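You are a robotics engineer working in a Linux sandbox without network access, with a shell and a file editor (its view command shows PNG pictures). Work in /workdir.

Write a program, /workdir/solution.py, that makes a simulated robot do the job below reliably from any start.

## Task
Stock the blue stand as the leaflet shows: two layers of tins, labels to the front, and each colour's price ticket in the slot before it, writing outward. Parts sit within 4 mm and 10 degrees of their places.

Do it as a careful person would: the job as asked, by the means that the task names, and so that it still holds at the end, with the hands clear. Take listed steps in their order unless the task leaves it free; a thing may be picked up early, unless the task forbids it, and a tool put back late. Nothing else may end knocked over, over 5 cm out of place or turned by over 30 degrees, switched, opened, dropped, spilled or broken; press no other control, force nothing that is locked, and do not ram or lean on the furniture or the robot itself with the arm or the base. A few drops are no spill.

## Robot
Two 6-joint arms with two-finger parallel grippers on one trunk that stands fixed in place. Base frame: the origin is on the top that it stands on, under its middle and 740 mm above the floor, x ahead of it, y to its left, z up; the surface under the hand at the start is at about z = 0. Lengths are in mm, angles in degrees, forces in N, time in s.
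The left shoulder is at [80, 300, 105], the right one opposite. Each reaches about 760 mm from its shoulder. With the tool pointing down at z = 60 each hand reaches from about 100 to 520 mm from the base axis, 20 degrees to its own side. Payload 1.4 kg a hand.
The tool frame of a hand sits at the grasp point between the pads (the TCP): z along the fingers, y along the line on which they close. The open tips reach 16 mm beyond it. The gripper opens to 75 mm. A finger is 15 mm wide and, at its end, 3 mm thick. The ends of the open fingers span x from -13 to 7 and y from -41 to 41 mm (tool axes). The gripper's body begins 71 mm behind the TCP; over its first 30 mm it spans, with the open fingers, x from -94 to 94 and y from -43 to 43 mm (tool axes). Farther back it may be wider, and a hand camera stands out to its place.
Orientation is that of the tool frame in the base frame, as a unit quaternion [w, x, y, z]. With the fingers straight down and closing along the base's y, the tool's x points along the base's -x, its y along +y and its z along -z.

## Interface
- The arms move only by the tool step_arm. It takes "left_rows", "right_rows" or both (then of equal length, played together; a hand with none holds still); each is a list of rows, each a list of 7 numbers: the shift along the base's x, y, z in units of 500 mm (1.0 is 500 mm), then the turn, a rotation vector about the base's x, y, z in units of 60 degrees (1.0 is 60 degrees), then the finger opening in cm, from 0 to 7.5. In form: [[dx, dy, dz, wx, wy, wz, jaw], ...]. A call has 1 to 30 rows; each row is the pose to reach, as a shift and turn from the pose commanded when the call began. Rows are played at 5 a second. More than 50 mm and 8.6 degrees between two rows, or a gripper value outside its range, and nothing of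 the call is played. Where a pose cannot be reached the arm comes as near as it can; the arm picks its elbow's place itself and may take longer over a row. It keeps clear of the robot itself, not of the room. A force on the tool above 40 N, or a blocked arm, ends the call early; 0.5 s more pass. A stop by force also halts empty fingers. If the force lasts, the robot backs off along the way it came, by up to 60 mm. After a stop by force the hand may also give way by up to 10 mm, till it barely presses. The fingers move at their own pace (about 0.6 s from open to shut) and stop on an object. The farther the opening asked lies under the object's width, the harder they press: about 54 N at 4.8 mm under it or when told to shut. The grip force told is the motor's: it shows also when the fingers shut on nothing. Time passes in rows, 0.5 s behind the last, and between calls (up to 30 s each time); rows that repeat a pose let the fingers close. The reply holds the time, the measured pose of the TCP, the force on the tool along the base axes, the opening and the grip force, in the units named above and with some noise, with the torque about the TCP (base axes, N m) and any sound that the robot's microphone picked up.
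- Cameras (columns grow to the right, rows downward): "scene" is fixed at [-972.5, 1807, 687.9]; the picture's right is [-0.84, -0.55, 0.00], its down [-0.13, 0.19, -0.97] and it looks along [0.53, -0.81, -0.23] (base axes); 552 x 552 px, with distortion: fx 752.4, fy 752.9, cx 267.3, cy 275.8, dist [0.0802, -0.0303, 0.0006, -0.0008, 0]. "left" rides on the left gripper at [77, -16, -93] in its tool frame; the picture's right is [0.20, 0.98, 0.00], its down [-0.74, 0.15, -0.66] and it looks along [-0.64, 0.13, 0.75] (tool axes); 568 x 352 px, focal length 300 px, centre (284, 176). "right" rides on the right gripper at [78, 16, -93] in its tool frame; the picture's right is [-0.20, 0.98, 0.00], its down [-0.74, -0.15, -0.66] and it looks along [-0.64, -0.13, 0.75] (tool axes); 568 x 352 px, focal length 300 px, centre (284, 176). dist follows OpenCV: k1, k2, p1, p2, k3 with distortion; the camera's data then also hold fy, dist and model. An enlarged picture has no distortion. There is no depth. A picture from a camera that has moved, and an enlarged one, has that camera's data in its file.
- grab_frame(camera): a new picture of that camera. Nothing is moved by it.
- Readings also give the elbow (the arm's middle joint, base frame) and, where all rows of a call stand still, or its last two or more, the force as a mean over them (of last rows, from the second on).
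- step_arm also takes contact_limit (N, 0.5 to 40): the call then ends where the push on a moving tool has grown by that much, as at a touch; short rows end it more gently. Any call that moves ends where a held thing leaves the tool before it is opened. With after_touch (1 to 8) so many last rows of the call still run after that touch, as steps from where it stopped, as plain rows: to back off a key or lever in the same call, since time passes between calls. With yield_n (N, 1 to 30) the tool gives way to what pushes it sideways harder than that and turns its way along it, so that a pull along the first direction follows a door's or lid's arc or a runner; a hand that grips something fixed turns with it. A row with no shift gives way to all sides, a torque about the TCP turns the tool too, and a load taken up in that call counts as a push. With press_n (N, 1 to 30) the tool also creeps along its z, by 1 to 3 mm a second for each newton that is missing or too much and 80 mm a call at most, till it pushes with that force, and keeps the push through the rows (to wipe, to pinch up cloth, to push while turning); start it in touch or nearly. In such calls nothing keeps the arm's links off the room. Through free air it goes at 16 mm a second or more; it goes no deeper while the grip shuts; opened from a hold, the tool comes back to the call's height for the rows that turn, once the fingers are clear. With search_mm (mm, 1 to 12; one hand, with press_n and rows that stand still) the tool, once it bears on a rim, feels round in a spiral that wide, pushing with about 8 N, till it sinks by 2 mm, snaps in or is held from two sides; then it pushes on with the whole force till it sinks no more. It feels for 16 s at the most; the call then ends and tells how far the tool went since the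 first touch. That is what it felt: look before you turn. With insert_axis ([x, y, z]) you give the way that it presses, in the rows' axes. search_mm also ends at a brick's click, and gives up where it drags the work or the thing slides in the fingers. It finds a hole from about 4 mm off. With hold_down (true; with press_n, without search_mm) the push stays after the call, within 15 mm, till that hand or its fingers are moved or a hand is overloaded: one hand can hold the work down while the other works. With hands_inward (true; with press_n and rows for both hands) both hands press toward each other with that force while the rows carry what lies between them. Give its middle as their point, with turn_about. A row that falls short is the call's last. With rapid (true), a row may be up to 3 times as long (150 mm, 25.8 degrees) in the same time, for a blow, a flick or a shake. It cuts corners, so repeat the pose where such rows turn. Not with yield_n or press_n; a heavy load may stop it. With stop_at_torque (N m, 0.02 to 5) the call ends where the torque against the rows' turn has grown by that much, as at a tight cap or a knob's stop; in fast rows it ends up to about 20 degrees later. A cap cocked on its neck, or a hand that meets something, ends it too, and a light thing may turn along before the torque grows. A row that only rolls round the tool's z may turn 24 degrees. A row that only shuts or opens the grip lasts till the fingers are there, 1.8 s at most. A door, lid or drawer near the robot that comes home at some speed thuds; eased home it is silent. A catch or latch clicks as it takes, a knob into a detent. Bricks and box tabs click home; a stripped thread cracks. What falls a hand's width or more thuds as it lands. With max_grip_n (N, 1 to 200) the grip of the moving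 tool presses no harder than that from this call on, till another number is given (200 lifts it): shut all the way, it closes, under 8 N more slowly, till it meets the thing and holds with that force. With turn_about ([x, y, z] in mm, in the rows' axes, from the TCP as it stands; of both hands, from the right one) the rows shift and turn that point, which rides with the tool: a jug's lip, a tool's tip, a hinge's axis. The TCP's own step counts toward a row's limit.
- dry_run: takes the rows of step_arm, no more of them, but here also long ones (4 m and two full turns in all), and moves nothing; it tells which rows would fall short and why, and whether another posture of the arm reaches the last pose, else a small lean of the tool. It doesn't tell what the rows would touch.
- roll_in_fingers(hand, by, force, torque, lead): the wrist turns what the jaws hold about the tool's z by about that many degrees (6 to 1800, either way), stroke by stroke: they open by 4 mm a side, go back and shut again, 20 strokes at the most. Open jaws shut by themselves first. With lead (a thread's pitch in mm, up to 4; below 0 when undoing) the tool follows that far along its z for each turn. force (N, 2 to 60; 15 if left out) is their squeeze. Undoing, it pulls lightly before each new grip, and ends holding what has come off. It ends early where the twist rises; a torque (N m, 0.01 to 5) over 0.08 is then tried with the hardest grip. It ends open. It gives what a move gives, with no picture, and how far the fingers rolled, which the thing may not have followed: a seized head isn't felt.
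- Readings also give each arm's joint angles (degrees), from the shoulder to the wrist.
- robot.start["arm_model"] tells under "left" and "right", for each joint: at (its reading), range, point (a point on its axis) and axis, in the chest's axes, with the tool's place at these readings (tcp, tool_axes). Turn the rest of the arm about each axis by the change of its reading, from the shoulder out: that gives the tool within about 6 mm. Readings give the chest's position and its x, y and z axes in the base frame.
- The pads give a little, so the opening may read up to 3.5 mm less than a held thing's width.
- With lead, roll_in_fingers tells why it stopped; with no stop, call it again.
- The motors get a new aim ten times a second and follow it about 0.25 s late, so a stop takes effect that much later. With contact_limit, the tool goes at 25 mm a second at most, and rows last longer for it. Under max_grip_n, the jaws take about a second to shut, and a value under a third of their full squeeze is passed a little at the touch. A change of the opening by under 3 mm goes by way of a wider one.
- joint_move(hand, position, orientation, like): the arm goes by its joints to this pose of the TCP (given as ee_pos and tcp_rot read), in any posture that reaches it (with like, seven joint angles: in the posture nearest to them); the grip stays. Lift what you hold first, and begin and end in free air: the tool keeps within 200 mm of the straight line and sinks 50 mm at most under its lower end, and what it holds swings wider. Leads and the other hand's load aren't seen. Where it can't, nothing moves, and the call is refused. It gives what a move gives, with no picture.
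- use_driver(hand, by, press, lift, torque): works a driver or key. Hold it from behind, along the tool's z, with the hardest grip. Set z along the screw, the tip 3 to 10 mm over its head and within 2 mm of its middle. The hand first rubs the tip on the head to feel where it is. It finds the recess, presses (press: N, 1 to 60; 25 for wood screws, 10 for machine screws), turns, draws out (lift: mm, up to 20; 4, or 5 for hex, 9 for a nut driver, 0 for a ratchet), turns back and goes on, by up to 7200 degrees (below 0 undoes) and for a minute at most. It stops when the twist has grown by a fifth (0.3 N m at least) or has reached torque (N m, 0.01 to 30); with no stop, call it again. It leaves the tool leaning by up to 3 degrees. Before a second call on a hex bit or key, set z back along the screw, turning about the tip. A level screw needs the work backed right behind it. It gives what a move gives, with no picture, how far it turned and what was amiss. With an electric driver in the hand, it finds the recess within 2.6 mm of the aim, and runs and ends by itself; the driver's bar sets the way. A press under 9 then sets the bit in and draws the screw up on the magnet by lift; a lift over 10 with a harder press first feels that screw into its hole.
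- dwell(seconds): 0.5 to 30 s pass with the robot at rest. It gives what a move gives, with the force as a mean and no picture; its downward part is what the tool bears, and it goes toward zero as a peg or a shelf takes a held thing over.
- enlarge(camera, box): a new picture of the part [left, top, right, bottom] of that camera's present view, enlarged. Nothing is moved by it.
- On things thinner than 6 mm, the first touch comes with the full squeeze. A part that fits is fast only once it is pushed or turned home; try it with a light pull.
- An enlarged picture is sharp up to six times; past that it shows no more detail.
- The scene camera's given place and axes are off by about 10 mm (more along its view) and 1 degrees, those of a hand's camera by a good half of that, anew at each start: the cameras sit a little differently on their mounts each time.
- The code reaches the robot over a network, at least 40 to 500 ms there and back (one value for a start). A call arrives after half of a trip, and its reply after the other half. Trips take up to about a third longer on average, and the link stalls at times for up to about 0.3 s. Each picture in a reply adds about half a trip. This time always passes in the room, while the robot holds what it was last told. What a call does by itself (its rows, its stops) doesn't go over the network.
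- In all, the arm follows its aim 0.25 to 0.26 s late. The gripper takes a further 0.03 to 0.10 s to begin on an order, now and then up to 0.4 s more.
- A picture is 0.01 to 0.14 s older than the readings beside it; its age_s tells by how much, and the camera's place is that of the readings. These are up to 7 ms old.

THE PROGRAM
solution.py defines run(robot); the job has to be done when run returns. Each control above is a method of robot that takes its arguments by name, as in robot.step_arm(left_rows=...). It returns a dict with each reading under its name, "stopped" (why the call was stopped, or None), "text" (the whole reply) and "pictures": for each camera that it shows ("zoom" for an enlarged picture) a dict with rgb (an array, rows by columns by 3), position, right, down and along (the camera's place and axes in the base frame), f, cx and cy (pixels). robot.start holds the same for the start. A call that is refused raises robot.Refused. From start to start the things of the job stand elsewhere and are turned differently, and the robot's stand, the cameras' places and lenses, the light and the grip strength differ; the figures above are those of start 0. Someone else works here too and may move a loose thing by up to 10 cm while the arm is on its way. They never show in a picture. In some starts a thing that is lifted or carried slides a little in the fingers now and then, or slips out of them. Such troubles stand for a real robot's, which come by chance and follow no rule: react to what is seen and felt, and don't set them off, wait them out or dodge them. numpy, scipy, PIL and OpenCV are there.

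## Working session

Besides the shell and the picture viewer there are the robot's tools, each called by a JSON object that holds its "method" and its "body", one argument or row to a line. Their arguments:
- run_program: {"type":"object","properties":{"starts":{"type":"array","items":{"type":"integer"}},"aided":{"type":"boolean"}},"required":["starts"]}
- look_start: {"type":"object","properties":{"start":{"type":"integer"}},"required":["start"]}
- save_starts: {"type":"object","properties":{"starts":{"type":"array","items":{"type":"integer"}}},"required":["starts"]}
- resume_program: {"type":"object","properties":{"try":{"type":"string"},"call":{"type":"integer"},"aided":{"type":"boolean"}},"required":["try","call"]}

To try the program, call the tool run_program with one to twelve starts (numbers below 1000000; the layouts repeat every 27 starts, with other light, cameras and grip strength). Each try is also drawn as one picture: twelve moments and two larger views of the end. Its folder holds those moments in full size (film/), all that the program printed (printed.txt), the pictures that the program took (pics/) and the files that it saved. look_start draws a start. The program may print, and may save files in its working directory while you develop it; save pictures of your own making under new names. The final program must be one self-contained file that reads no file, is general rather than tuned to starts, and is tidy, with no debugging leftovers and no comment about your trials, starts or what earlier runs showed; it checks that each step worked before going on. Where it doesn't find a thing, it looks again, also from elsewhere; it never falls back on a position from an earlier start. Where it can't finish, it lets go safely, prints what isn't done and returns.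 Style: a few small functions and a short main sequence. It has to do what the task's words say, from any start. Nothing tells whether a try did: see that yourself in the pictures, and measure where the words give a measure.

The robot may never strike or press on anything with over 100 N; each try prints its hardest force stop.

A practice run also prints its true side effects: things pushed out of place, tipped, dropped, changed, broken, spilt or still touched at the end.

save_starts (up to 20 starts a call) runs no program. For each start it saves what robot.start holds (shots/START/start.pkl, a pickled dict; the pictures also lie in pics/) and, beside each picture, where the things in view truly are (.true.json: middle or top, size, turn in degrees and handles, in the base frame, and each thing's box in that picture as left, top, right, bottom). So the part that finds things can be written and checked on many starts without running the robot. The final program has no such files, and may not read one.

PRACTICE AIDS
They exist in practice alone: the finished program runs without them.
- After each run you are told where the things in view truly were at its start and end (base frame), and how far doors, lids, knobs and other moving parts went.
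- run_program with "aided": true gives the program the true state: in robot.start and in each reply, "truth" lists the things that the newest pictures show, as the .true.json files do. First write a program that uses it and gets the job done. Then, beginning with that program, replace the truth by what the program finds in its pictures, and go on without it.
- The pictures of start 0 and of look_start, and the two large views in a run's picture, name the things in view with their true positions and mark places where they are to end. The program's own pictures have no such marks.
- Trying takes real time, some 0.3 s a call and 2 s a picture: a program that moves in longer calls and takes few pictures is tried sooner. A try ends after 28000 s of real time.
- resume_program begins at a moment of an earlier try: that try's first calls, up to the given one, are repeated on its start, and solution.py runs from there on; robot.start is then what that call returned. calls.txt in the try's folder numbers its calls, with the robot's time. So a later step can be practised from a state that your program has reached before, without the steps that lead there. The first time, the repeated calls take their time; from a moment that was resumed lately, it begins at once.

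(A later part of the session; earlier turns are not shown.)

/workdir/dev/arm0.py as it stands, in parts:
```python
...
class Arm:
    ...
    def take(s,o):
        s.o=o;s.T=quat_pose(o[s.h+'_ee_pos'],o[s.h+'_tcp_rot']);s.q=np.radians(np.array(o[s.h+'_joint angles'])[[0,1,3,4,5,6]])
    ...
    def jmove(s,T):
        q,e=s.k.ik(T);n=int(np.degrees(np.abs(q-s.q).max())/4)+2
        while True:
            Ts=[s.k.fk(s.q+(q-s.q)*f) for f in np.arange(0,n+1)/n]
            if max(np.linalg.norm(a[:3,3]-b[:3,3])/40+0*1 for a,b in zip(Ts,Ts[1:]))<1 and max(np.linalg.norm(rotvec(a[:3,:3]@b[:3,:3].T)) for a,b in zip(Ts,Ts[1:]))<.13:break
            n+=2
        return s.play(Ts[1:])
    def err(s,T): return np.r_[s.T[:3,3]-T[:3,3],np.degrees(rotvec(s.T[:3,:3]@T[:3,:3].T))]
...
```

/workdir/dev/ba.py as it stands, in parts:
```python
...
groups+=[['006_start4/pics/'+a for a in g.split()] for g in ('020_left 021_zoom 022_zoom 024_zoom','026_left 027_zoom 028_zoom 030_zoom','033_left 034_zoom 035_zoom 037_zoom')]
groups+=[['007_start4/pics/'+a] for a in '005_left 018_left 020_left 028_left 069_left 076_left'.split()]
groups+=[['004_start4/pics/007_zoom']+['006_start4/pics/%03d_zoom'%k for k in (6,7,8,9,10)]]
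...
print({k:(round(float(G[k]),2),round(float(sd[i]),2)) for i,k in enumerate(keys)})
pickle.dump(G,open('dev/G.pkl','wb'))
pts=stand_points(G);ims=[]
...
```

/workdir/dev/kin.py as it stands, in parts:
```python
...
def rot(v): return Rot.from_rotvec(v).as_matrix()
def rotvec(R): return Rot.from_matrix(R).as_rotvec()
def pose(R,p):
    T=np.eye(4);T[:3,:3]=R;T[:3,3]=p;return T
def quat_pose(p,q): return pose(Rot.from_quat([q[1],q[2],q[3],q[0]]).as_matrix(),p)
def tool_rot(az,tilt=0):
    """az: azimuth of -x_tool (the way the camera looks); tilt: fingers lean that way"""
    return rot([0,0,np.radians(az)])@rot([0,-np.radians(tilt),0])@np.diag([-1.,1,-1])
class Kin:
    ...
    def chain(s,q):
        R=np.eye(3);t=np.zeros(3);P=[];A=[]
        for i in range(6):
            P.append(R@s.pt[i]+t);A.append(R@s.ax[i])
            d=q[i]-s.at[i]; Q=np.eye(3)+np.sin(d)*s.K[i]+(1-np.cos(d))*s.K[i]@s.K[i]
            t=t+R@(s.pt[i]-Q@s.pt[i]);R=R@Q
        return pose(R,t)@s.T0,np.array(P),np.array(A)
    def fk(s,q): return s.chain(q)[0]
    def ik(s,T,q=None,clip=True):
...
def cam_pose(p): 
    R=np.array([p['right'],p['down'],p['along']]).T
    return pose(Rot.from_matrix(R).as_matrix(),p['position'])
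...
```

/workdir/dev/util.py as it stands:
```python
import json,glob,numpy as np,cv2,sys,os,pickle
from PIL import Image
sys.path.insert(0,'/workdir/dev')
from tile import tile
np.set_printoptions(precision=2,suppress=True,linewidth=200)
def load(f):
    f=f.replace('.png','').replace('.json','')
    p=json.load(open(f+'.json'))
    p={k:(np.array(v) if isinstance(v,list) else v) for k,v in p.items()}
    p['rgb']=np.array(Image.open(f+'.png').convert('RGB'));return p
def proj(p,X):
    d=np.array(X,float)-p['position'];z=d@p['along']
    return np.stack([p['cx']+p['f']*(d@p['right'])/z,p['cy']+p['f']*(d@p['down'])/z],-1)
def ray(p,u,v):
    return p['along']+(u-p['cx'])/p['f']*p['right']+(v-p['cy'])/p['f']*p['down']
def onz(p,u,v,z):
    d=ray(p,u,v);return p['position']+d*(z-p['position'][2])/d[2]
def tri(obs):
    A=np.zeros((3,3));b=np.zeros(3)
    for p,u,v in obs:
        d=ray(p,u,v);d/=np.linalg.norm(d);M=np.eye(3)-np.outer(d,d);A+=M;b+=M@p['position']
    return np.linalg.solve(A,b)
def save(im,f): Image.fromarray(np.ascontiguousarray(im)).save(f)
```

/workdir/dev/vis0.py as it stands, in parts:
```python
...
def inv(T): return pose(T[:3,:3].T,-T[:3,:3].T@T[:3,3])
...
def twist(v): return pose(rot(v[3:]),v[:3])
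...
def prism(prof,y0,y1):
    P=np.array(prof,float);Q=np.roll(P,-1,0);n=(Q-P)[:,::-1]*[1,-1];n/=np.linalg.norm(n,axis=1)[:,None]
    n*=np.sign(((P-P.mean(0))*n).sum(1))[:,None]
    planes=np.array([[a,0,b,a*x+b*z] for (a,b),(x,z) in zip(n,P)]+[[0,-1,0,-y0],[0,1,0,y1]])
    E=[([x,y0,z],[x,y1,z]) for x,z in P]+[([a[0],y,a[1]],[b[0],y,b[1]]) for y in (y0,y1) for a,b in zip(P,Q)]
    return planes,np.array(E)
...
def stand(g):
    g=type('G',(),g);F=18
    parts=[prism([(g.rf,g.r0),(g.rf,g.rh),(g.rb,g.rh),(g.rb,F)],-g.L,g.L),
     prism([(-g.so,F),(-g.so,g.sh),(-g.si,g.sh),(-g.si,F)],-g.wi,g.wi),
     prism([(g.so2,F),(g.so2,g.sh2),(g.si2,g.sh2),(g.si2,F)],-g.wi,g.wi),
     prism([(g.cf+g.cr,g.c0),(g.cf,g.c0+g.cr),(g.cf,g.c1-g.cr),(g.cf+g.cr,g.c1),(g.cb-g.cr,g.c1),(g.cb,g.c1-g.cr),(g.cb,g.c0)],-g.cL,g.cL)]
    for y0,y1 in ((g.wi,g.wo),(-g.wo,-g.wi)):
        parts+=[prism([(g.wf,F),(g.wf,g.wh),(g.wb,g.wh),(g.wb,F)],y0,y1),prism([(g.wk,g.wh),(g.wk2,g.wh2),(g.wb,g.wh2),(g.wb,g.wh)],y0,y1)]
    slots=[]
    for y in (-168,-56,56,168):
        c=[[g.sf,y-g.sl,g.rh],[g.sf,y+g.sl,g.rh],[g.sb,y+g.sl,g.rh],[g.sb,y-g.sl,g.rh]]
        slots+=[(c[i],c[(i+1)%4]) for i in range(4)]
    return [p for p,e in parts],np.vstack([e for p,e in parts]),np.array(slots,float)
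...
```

View /workdir/dev/a.png

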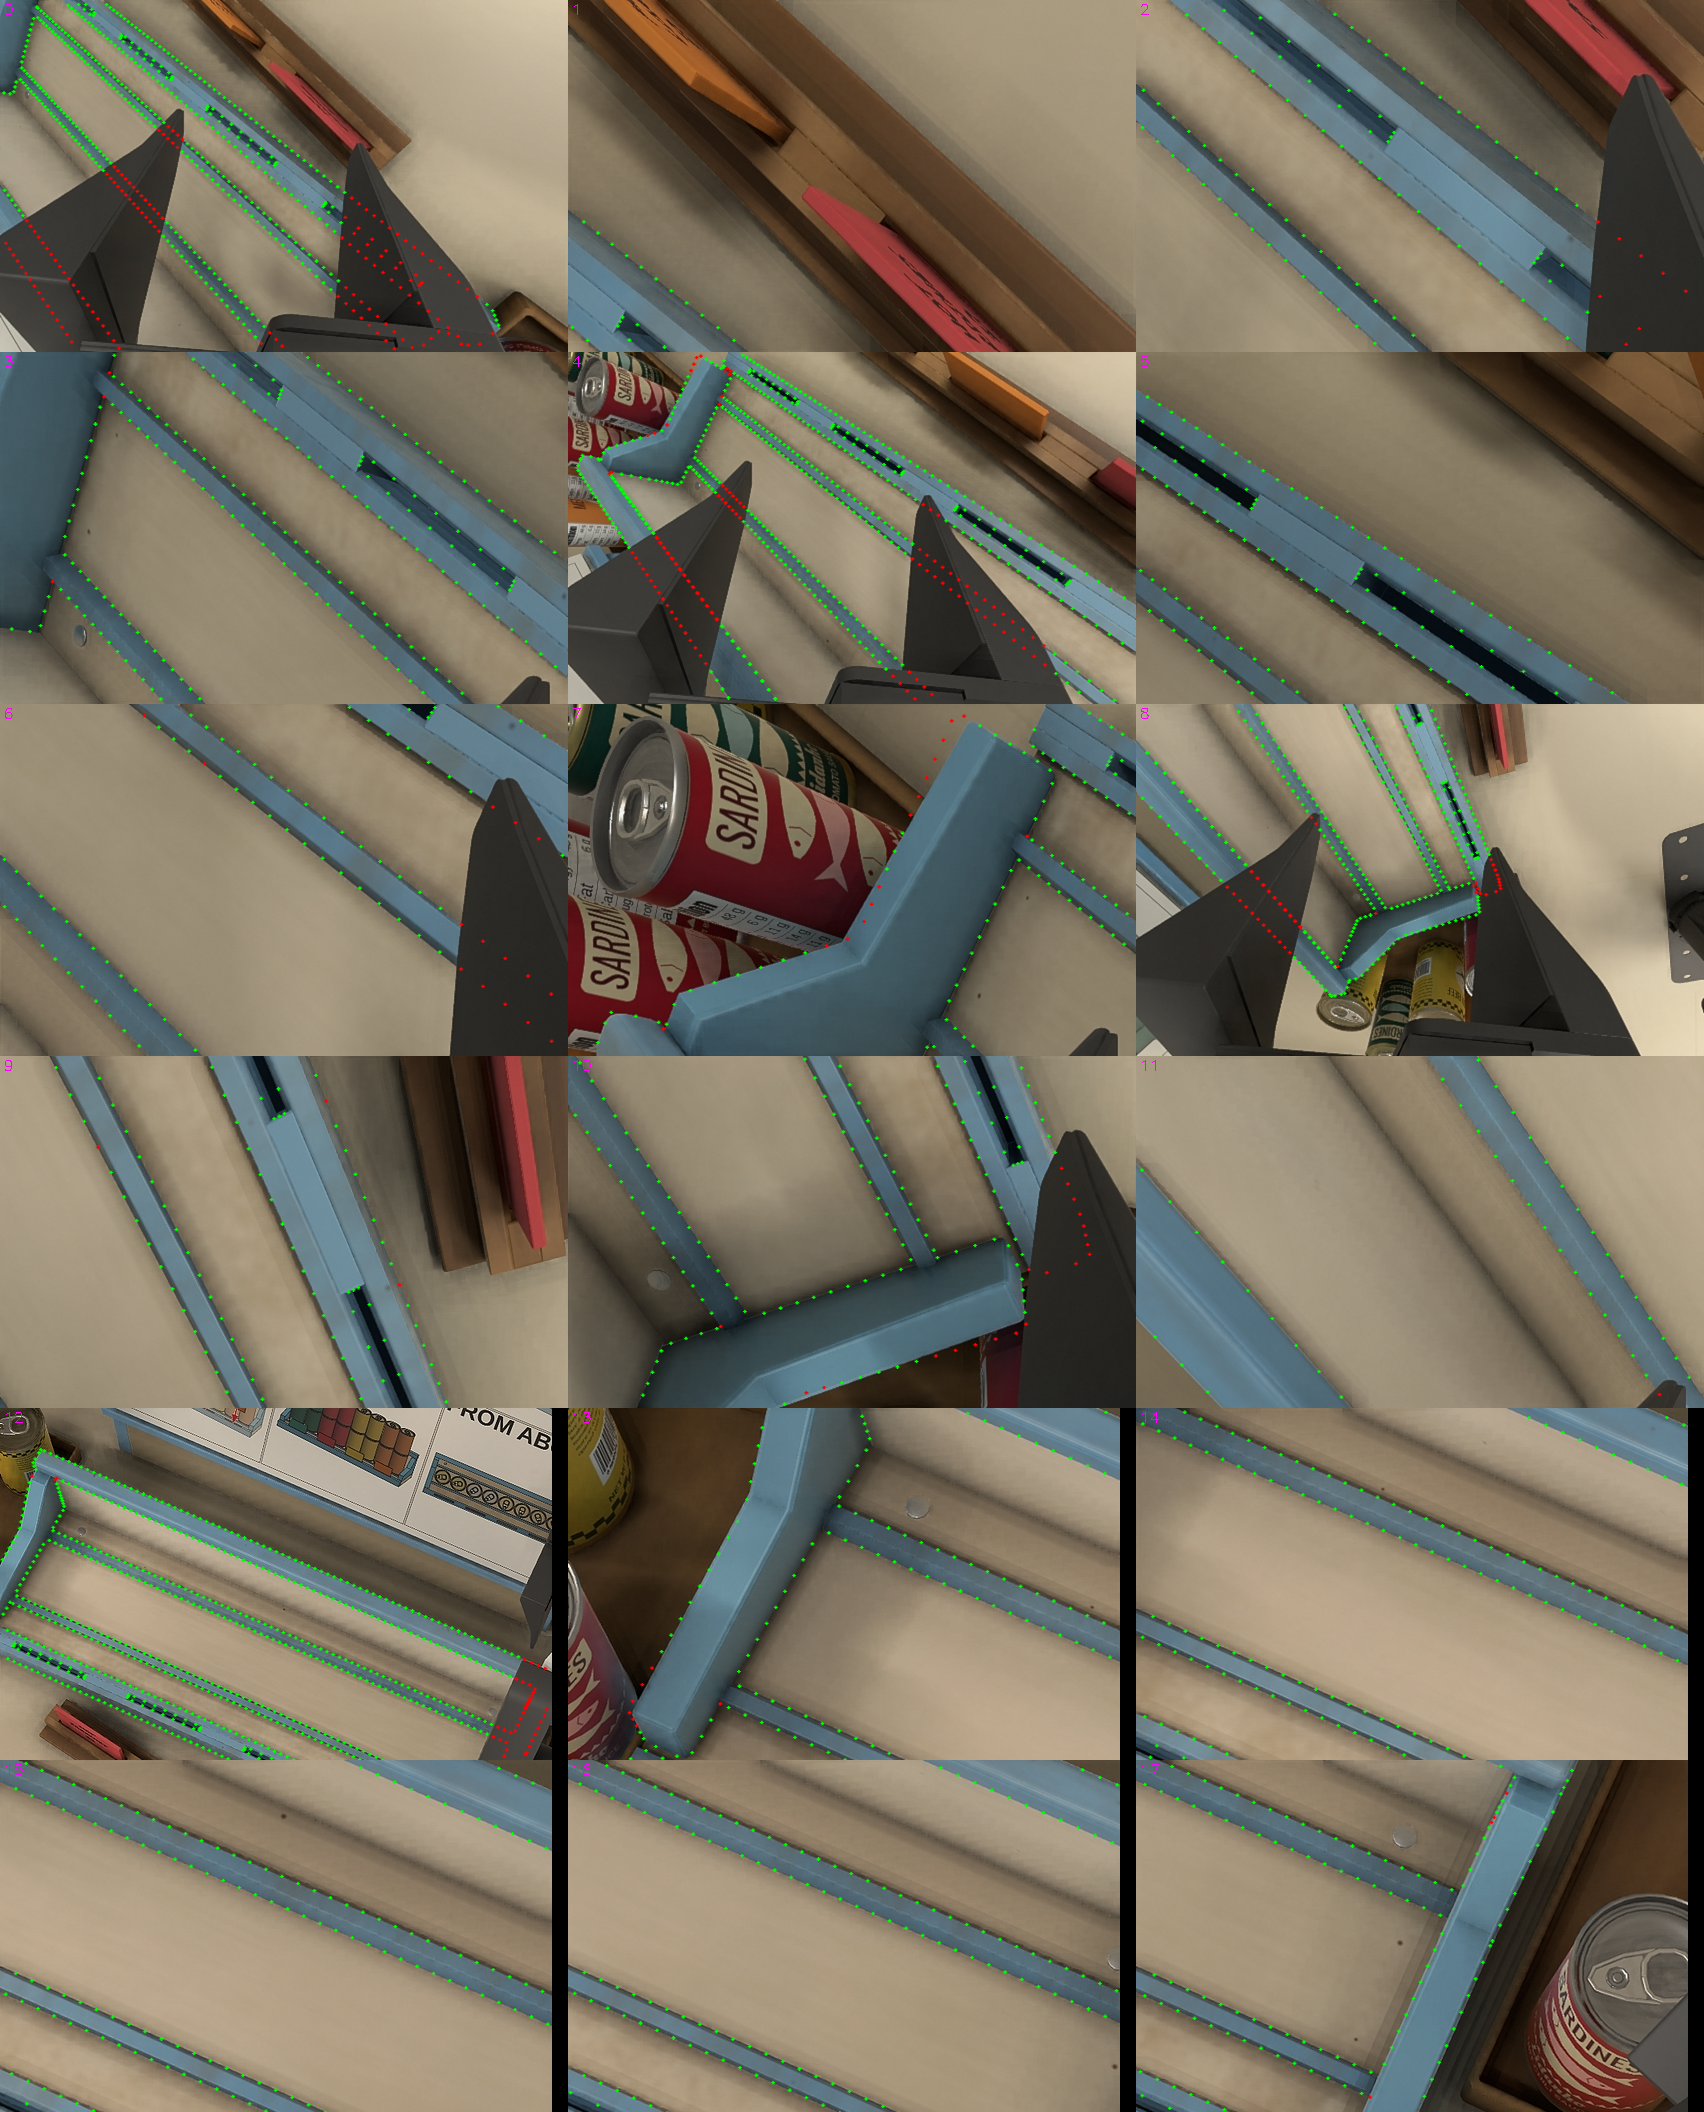

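```bash
cd /workdir; python3 - <<'E'
s=open('dev/vis0.py').read()
a=s.index('G0=dict');b=s.index('\n',a)
s=s[:a]+"G0=dict(rf=-81,rb=-63,rh=21,L=242,si=30,st=33,so=38,sh=22,si2=30,st2=33,so2=38,sh2=22,wi=226.3,wo=241.7,wf=-60,wh=38,wk=17,wkh=48,wk2=51.4,wh2=84,wb=64.8,cf=60.5,cb=76,c0=85.5,c1=98,cr=2,cL=241.4,sf=-74.5,sb=-70,sl=34.8,r0=0)"+s[b:]
s=s.replace("(-g.si,g.sh),(-g.si,F)","(-g.st,g.sh),(-g.si,F)").replace("(g.si2,g.sh2),(g.si2,F)","(g.st2,g.sh2),(g.si2,F)")
s=s.replace("prism([(g.wf,F),(g.wf,g.wh),(g.wb,g.wh),(g.wb,F)],y0,y1),prism([(g.wk,g.wh),(g.wk2,g.wh2),(g.wb,g.wh2),(g.wb,g.wh)],y0,y1)","prism([(g.wf,F),(g.wf,g.wh),(g.wk,g.wkh),(g.wb,g.wkh),(g.wb,F)],y0,y1),prism([(g.wk,g.wkh),(g.wk2,g.wh2),(g.wb,g.wh2),(g.wb,g.wkh)],y0,y1)")
open('dev/vis0.py','w').write(s)
s=open('dev/ba.py').read()
s=s.replace("005_left 018_left","005_left").replace("pickle.dump(G,","pickle.dump((Cs,groups),open('dev/Cs.pkl','wb'));pickle.dump(G,")
open('dev/ba.py','w').write(s)
E
time python3 dev/ba.py | tail -22
cat > dev/cal.py <<'E'
from vis0 import *
from scipy.optimize import least_squares
Cs,groups=pickle.load(open('dev/Cs.pkl','rb'));st=pickle.load(open('shots/4/start.pkl','rb'))
k=Kin(st,'left');TC=inv(quat_pose(st['left_ee_pos'],st['left_tcp_rot']))@cam_pose(st['pictures']['left'])
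D=[]
for C,g in zip(Cs,groups):
    if 'left' in g[0]:
        R=cam_pose(load('runs/'+g[0]));T=R@inv(TC)
        best=min((k.ik(T,q0) for q0 in (None,np.radians([-30,-20,110,70,50,90]),np.radians([30,-20,110,70,50,90]))),key=lambda a:a[1]);D.append((C,best[0]))
def res(x,flex):
    S=pose(rot([0,0,x[2]/300]),[306+x[0],-45+x[1],0]);out=[]
    for C,q in D:
        F,P,A=k.chain(q)
        tq=np.array([np.cross(P[5]-P[i],[0,0,-1])@A[i] for i in range(6)])/300
        d=inv(S@C)@k.fk(q+x[3:9]/100+flex*tq*x[15:21]/100)@TC@twist(x[9:15]*[1,1,1,.01,.01,.01])
        out.append(np.r_[d[:3,3],np.degrees(rotvec(d[:3,:3]))*4])
    return np.array(out)
for flex in (0,1):
    r=least_squares(lambda x:np.r_[res(x,flex).ravel(),x[3:9]/3,x[9:12]/4,x[12:15]/1,x[15:]/3],np.zeros(21))
    print(r.x);print(res(r.x,flex)/[1,1,1,4,4,4])
E
python3 dev/cal.py
```

```text
10605 0.1317170037119607
10613 0.1295969925580748
{'rf': (-81.33, 0.06), 'rb': (-63.11, 0.05), 'rh': (20.5, 0.11), 'L': (242.04, 0.12), 'st': (33.0, 1.82), 'so': (38.05, 0.03), 'sh': (20.38, 0.46), 'si2': (30.01, 0.03), 'st2': (33.0, 1.82), 'so2': (38.43, 0.08), 'sh2': (22.07, 0.16), 'wi': (226.3, 0.09), 'wo': (241.63, 0.1), 'wf': (-59.86, 0.09), 'wh': (40.26, 0.17), 'wk': (20.8, 0.38), 'wkh': (48.78, 0.18), 'wk2': (50.95, 0.31), 'wh2': (84.07, 0.2), 'wb': (64.59, 0.12), 'cf': (60.59, 0.15), 'cb': (75.22, 0.17), 'c0': (85.49, 0.33), 'c1': (98.03, 0.25), 'cr': (1.2, 0.28), 'cL': (240.8, 0.26), 'sf': (-74.69, 0.06), 'sb': (-70.34, 0.06), 'sl': (34.74, 0.03), 'r0': (-0.28, 0.19)}
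005_start4/pics/007_left [ 1.76  8.27 -4.65] [-2.49  2.97  1.09]
005_start4/pics/009_left [ 1.33 10.   -6.08] [-1.41  3.12  1.41]
005_start4/pics/012_left [ 5.23 13.39 -5.51] [1.6  3.99 1.25]
005_start4/pics/014_left [ 4.21 11.7  -5.5 ] [1.12 4.04 0.62]
005_start4/pics/017_left [ 4.29 12.8  -6.66] [2.71 3.29 1.47]
005_start4/pics/026_right [ 2.89  0.73 -7.76] [1.44 2.74 0.11]
005_start4/pics/028_right [ 1.34  2.9  -6.79] [ 0.02  2.67 -0.37]
005_start4/pics/031_right [ 4.13  6.23 -6.23] [-2.16  2.01 -0.14]
005_start4/pics/033_right [ 2.5   8.45 -4.91] [-1.99  1.81  0.18]
005_start4/pics/036_right [ 3.68  6.46 -8.95] [-2.64  1.87  0.19]
006_start4/pics/020_left [ 5.16 15.6  -2.17] [2.32 3.01 1.44]
006_start4/pics/026_left [ 6.4  14.18 -5.02] [3.15 2.96 1.26]
006_start4/pics/033_left [-0.05 16.94 -4.87] [2.3  1.96 1.68]
007_start4/pics/005_left [4.02 7.11 1.4 ] [-0.01  3.24  1.66]
007_start4/pics/020_left [ 5.05 13.37  1.68] [2.63 2.57 1.56]
007_start4/pics/028_left [ 4.6  11.19  2.18] [2.58 2.66 1.28]
007_start4/pics/069_left [ 6.55 10.78  2.56] [2.17 2.97 1.6 ]
007_start4/pics/076_left [ 5.48 10.54  3.07] [2.21 2.83 1.45]
004_start4/pics/007_zoom [-19.33   1.29  17.11] [-0.81 -0.7  -0.28]
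[-4.72 -8.69 -1.56  0.    1.26  0.03  4.06  0.49  2.1   6.35  4.21  0.42 -0.33  0.28 -0.72  0.    0.    0.    0.    0.    0.  ]
[[ 0.1   1.17  0.35 -0.63 -0.02 -0.22]
 [ 0.39  0.34  0.79 -0.27  0.18  0.11]
 [ 0.38 -0.88  0.48  0.11 -0.07  0.08]
 [-2.23  0.71  0.4  -0.04  0.1  -0.39]
 [ 1.04  0.04  0.15  0.31 -0.19  0.12]
 [-0.69 -0.63 -0.27  0.47  0.09 -0.03]
 [ 0.24 -0.77  0.07  0.47 -0.24 -0.15]
 [-0.77  0.04 -0.92  0.27  0.15  0.18]
 [-0.2  -0.67 -0.38  0.42 -0.43 -0.27]
 [ 0.02  0.92  0.39 -0.37 -0.09  0.08]
 [ 1.08 -0.26 -0.8  -0.38  0.19 -0.  ]
 [-0.37  0.12 -0.22 -0.13  0.14  0.39]
 [ 0.62 -0.37 -0.08 -0.18  0.16  0.17]]
[-5.17 -8.31 -0.52  0.   -0.48  0.12  3.8   0.54  2.47  5.9   4.21  0.36 -0.46  0.32 -0.71  0.    1.38  0.48  1.44  0.45  0.  ]
[[ 0.73  0.31  0.07 -0.64 -0.23 -0.19]
 [ 1.09  0.64  0.45 -0.13 -0.07  0.03]
 [ 0.43 -0.51  0.2   0.06 -0.05  0.13]
 [-1.54  1.04 -0.12 -0.06  0.02 -0.27]
 [ 0.5   0.29  0.41  0.2  -0.05  0.16]
 [-1.04 -0.33 -0.59  0.37  0.1   0.03]
 [-0.04 -0.52  0.74  0.48  0.13 -0.15]
 [-1.1   0.59 -0.78  0.22  0.09  0.11]
 [-0.18 -0.17 -0.31  0.36 -0.33 -0.13]
 [-0.24  0.1   0.5  -0.24 -0.11 -0.03]
 [ 0.88 -0.96 -0.65 -0.28  0.17 -0.11]
 [-0.4  -0.09 -0.03 -0.12  0.14  0.35]
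 [ 0.55 -0.65  0.09 -0.17  0.16  0.12]]
real	0m42.529s
user	0m54.767s
sys	0m1.411s
```

```bash
cd /workdir; cat > dev/e4.py <<'E'
import pickle
def proj(p, X):
    d=np.array(X)-p['position']
    z=d@p['along']
    return np.array([p['cx']+p['f']*(d@p['right'])/z, p['cy']+p['f']*(d@p['down'])/z])
def zoom(robot,X,r):
    p=robot.start['pictures']['scene']
    c=proj(p,X); s=r*p['f']/np.linalg.norm(np.array(X)-p['position'])
    box=[int(max(0,c[0]-s)),int(max(0,c[1]-s)),int(min(551,c[0]+s)),int(min(551,c[1]+s))]
    return robot.enlarge(camera='scene',box=box)
LOG=[]
def cmd(A,Ts,tag=''):
    for i in range(0,len(Ts),30):
        rows=[[*((T[:3,3]-A.cmd[:3,3])/500),*(np.degrees(rotvec(T[:3,:3]@A.cmd[:3,:3].T))/60),A.jaw] for T in Ts[i:i+30]]
        o=A.r.step_arm(**{A.h+'_rows':[[float(x) for x in r] for r in rows]});A.take(o);A.cmd=Ts[i:i+30][-1]
        if o['stopped']: print(o['stopped'])
    LOG.append((tag,A.cmd,A.T,A.q,o[A.h+'_ft_force'],o['t']))
def go(A,T,tag='',step=30):
    d=T[:3,3]-A.cmd[:3,3];w=rotvec(T[:3,:3]@A.cmd[:3,:3].T)
    n=int(max(np.linalg.norm(d)/step,np.degrees(np.linalg.norm(w))/6))+1
    cmd(A,[pose(rot(w*f)@A.cmd[:3,:3],A.cmd[:3,3]+d*f) for f in np.arange(1,n+1)/n],tag)
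def run(robot):
    A=Arm(robot,'left');A.cmd=A.T.copy();rng=np.random.default_rng(0)
    go(A,pose(tool_rot(0,25),A.T[:3,3]+[-30,0,70]))
    go(A,pose(tool_rot(-80,22),[290,60,190]))
    B=pose(tool_rot(-80,22),[290,30,120]);go(A,B,'arrive')
    for i in range(3): cmd(A,[B]*3,'wait')
    for ax in range(3):
        for s in [1,2,3,4,5,6,5,4,3,2,1,0]:
            T=B.copy();T[ax,3]+=s;go(A,T,'ax%d'%ax)
    for i in range(30):
        T=pose(rot(rng.normal(0,.015,3))@B[:3,:3],B[:3,3]+rng.normal(0,6,3));go(A,T,'rand')
        if i%3==0: cmd(A,[T]*3,'wait')
    pickle.dump(LOG,open('log.pkl','wb'))
    go(A,pose(tool_rot(-80,22),[250,60,220]))
    cam=robot.start['pictures']['scene']['position'];p=np.array([230,60,250.]);v=(p-cam)/np.linalg.norm(p-cam)
    z=np.cross(v,[1,0,0]);z*=-np.sign(z[1])/np.linalg.norm(z);print(z)
    for roll in (0,90):
        x=v;Rm=rot(z*np.radians(roll))@np.array([x,np.cross(z,x),z]).T
        A.jmove(pose(Rm,p));print(A.err(pose(Rm,p)),np.degrees(A.q));zoom(robot,p-z*90,160);print('T',A.T.tolist())
E
cat dev/kin.py dev/arm0.py dev/e4.py > solution.py
```

```text
(no output)
```

{"method": "run_program", "body": {
  "starts": [4,13,23]
}}

```text
start 4: the program ran to its end; ended at 84 s after 87 calls; force stops 0; side effects: none; picture: runs/008_start4/film.png
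truly, at the start (base frame, mm): sardine tin middle [323.0, -421.0, 48.0], turned -126.0 degrees; sardine tin middle [249.0, 390.0, 48.0], turned -65.0 degrees; sardine tin middle [470.0, -507.0, 48.0], turned -112.0 degrees; sardine tin middle [395.0, 309.0, 48.0], turned -29.0 degrees; price ticket middle [161.0, -147.0, 29.0], turned -99.0 degrees; chili sardine tin middle [399.0, -380.0, 48.0], turned -113.0 degrees; chili sardine tin middle [325.0, -338.0, 48.0], turned -118.0 degrees; chili sardine tin middle [397.0, -464.0, 48.0], turned -21.0 degrees; chili sardine tin middle [249.0, 225.0, 48.0], turned -43.0 degrees; price ticket middle [191.0, 50.0, 29.0], turned -99.0 degrees; corned beef tin middle [398.0, 225.0, 48.0], turned -149.0 degrees; corned beef tin middle [322.0, -503.0, 48.0], turned -111.0 degrees; corned beef tin middle [322.0, 266.0, 48.0], turned -97.0 degrees; corned beef tin middle [397.0, 391.0, 48.0], turned -84.0 degrees; price ticket middle [146.0, -245.0, 29.0], turned -99.0 degrees; meat loaf tin middle [473.0, -339.0, 48.0], turned -57.0 degrees
truly, at the end (base frame, mm): sardine tin middle [323.0, -421.0, 48.0], turned -126.0 degrees; sardine tin middle [249.0, 390.0, 48.0], turned -65.0 degrees; sardine tin middle [470.0, -507.0, 48.0], turned -112.0 degrees; sardine tin middle [395.0, 309.0, 48.0], turned -29.0 degrees; price ticket middle [161.0, -147.0, 29.0], turned -99.0 degrees; chili sardine tin middle [399.0, -380.0, 48.0], turned -113.0 degrees; chili sardine tin middle [325.0, -338.0, 48.0], turned -118.0 degrees; chili sardine tin middle [397.0, -464.0, 48.0], turned -21.0 degrees; chili sardine tin middle [249.0, 225.0, 48.0], turned -43.0 degrees; price ticket middle [191.0, 50.0, 29.0], turned -99.0 degrees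; corned beef tin middle [398.0, 225.0, 48.0], turned -149.0 degrees; corned beef tin middle [322.0, -503.0, 48.0], turned -111.0 degrees; corned beef tin middle [322.0, 266.0, 48.0], turned -97.0 degrees; corned beef tin middle [397.0, 391.0, 48.0], turned -84.0 degrees; price ticket middle [146.0, -245.0, 29.0], turned -99.0 degrees; meat loaf tin middle [473.0, -339.0, 48.0], turned -57.0 degrees
[ 0.   -0.95 -0.32]
[-1.7  -0.4   2.7   0.1   0.26  0.1 ] [ 31.6 -33.  123.1  32.6  36.1 -43.3]
T [[0.27307041520239494, 0.9619940127554341, 0.00026031498112727425, 228.3], [0.3050711360746503, -0.08634047197108496, -0.948407573163528, 59.6], [-0.9123399313168934, 0.2590614643718901, -0.3170536348982268, 252.7], [0.0, 0.0, 0.0, 1.0]]
[  0.1    3.1  -10.3   -0.01  14.28   4.84] [  32.   -44.1  139.6   26.5   36.4 -117.8]
T [[0.9998300052698365, -0.018373430423656863, 0.0015419521994818174, 230.1], [-0.0043338656501648466, -0.3154732203301699, -0.9489245833379163, 63.1], [0.017921444435222506, 0.948756588545755, -0.3154992195241949, 239.7], [0.0, 0.0, 0.0, 1.0]]

start 13: the program ran to its end; ended at 86 s after 87 calls; force stops 0; side effects: none; picture: runs/008_start13/film.png
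truly, at the start (base frame, mm): sardine tin middle [220.0, -474.0, 48.0], turned -120.0 degrees; sardine tin middle [240.0, 350.0, 48.0], turned -69.0 degrees; sardine tin middle [375.0, -543.0, 48.0], turned -106.0 degrees; sardine tin middle [381.0, 260.0, 48.0], turned -33.0 degrees; price ticket middle [157.0, -123.0, 29.0], turned -87.0 degrees; chili sardine tin middle [292.0, -425.0, 48.0], turned -108.0 degrees; chili sardine tin middle [214.0, -391.0, 48.0], turned -112.0 degrees; chili sardine tin middle [298.0, -508.0, 48.0], turned -16.0 degrees; chili sardine tin middle [231.0, 185.0, 48.0], turned -47.0 degrees; price ticket middle [147.0, 76.0, 29.0], turned -87.0 degrees; corned beef tin middle [379.0, 176.0, 48.0], turned -152.0 degrees; corned beef tin middle [227.0, -555.0, 48.0], turned -105.0 degrees; corned beef tin middle [305.0, 222.0, 48.0], turned -101.0 degrees; corned beef tin middle [389.0, 341.0, 48.0], turned -87.0 degrees; price ticket middle [162.0, -223.0, 29.0], turned -87.0 degrees; meat loaf tin middle [361.0, -376.0, 48.0], turned -52.0 degrees
truly, at the end (base frame, mm): sardine tin middle [220.0, -474.0, 48.0], turned -120.0 degrees; sardine tin middle [240.0, 350.0, 48.0], turned -69.0 degrees; sardine tin middle [375.0, -543.0, 48.0], turned -106.0 degrees; sardine tin middle [381.0, 260.0, 48.0], turned -33.0 degrees; price ticket middle [157.0, -123.0, 29.0], turned -87.0 degrees; chili sardine tin middle [292.0, -425.0, 48.0], turned -108.0 degrees; chili sardine tin middle [214.0, -391.0, 48.0], turned -112.0 degrees; chili sardine tin middle [298.0, -508.0, 48.0], turned -16.0 degrees; chili sardine tin middle [231.0, 185.0, 48.0], turned -47.0 degrees; price ticket middle [147.0, 76.0, 29.0], turned -87.0 degrees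; corned beef tin middle [379.0, 176.0, 48.0], turned -152.0 degrees; corned beef tin middle [227.0, -555.0, 48.0], turned -105.0 degrees; corned beef tin middle [305.0, 222.0, 48.0], turned -101.0 degrees; corned beef tin middle [389.0, 341.0, 48.0], turned -87.0 degrees; price ticket middle [162.0, -223.0, 29.0], turned -87.0 degrees; meat loaf tin middle [361.0, -376.0, 48.0], turned -52.0 degrees
[ 0.   -0.95 -0.31]
[-1.    2.1  -0.1  -0.12  0.57  0.27] [ 31.1 -34.7 125.4  30.9  35.6 -47.3]
T [[0.35044174505799586, 0.9365835315202149, 0.001368139550234071, 229.0], [0.28795737165190854, -0.1063548481945159, -0.9517190753456852, 62.1], [-0.8912189043282414, 0.33391605943806263, -0.306967310665688, 249.9], [0.0, 0.0, 0.0, 1.0]]
[  1.     4.3  -14.3   -0.13  20.62   6.42] [  31.2  -44.2  140.8   25.3   35.2 -116.4]
T [[0.9999599921984788, 0.007945549382129515, -0.0041088012162371675, 231.0], [-0.001480288656287976, -0.30601467286120804, -0.9520256450007754, 64.3], [-0.008821720235445913, 0.9519936387595582, -0.30599066818029524, 235.7], [0.0, 0.0, 0.0, 1.0]]

start 23: the program ran to its end; ended at 97 s after 87 calls; force stops 0; side effects: none; picture: runs/008_start23/film.png
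truly, at the start (base frame, mm): sardine tin middle [167.0, -471.0, 48.0], turned -122.0 degrees; sardine tin middle [307.0, 360.0, 48.0], turned -65.0 degrees; sardine tin middle [320.0, -547.0, 48.0], turned -109.0 degrees; sardine tin middle [453.0, 279.0, 48.0], turned -29.0 degrees; price ticket middle [149.0, -161.0, 29.0], turned -94.0 degrees; chili sardine tin middle [241.0, -425.0, 48.0], turned -110.0 degrees; chili sardine tin middle [164.0, -388.0, 48.0], turned -115.0 degrees; chili sardine tin middle [244.0, -509.0, 48.0], turned -18.0 degrees; chili sardine tin middle [308.0, 194.0, 48.0], turned -43.0 degrees; price ticket middle [163.0, 38.0, 29.0], turned -94.0 degrees; corned beef tin middle [456.0, 195.0, 48.0], turned -148.0 degrees; corned beef tin middle [171.0, -553.0, 48.0], turned -107.0 degrees; corned beef tin middle [380.0, 236.0, 48.0], turned -97.0 degrees; corned beef tin middle [455.0, 361.0, 48.0], turned -84.0 degrees; price ticket middle [143.0, -260.0, 29.0], turned -94.0 degrees; meat loaf tin middle [312.0, -379.0, 48.0], turned -54.0 degrees
truly, at the end (base frame, mm): sardine tin middle [167.0, -471.0, 48.0], turned -122.0 degrees; sardine tin middle [307.0, 360.0, 48.0], turned -65.0 degrees; sardine tin middle [320.0, -547.0, 48.0], turned -109.0 degrees; sardine tin middle [453.0, 279.0, 48.0], turned -29.0 degrees; price ticket middle [149.0, -161.0, 29.0], turned -94.0 degrees; chili sardine tin middle [241.0, -425.0, 48.0], turned -110.0 degrees; chili sardine tin middle [164.0, -388.0, 48.0], turned -115.0 degrees; chili sardine tin middle [244.0, -509.0, 48.0], turned -18.0 degrees; chili sardine tin middle [308.0, 194.0, 48.0], turned -43.0 degrees; price ticket middle [163.0, 38.0, 29.0], turned -94.0 degrees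; corned beef tin middle [456.0, 195.0, 48.0], turned -148.0 degrees; corned beef tin middle [171.0, -553.0, 48.0], turned -107.0 degrees; corned beef tin middle [380.0, 236.0, 48.0], turned -97.0 degrees; corned beef tin middle [455.0, 361.0, 48.0], turned -84.0 degrees; price ticket middle [143.0, -260.0, 29.0], turned -94.0 degrees; meat loaf tin middle [312.0, -379.0, 48.0], turned -54.0 degrees
[ 0.   -0.94 -0.34]
[1.2  0.1  1.6  0.02 0.41 0.52] [ 31.5 -31.5 121.4  34.5  37.  -41.4]
T [[0.21889053973256334, 0.9757299317510564, 0.006167000945846823, 231.2], [0.3332340160893936, -0.06881285231792447, -0.9403296665940117, 60.1], [-0.9170834324839376, 0.2078843227397162, -0.340208886160442, 251.6], [0.0, 0.0, 0.0, 1.0]]
[-0.6   2.7  -7.   -0.07 12.42  4.48] [  32.8  -43.3  137.2   29.7   37.8 -117.7]
T [[1.0, 0.0, 0.0, 229.4], [0.0, -0.3385839845801297, -0.94093617497992, 62.7], [0.0, 0.94093617497992, -0.3385839845801297, 243.0], [0.0, 0.0, 0.0, 1.0]]
```

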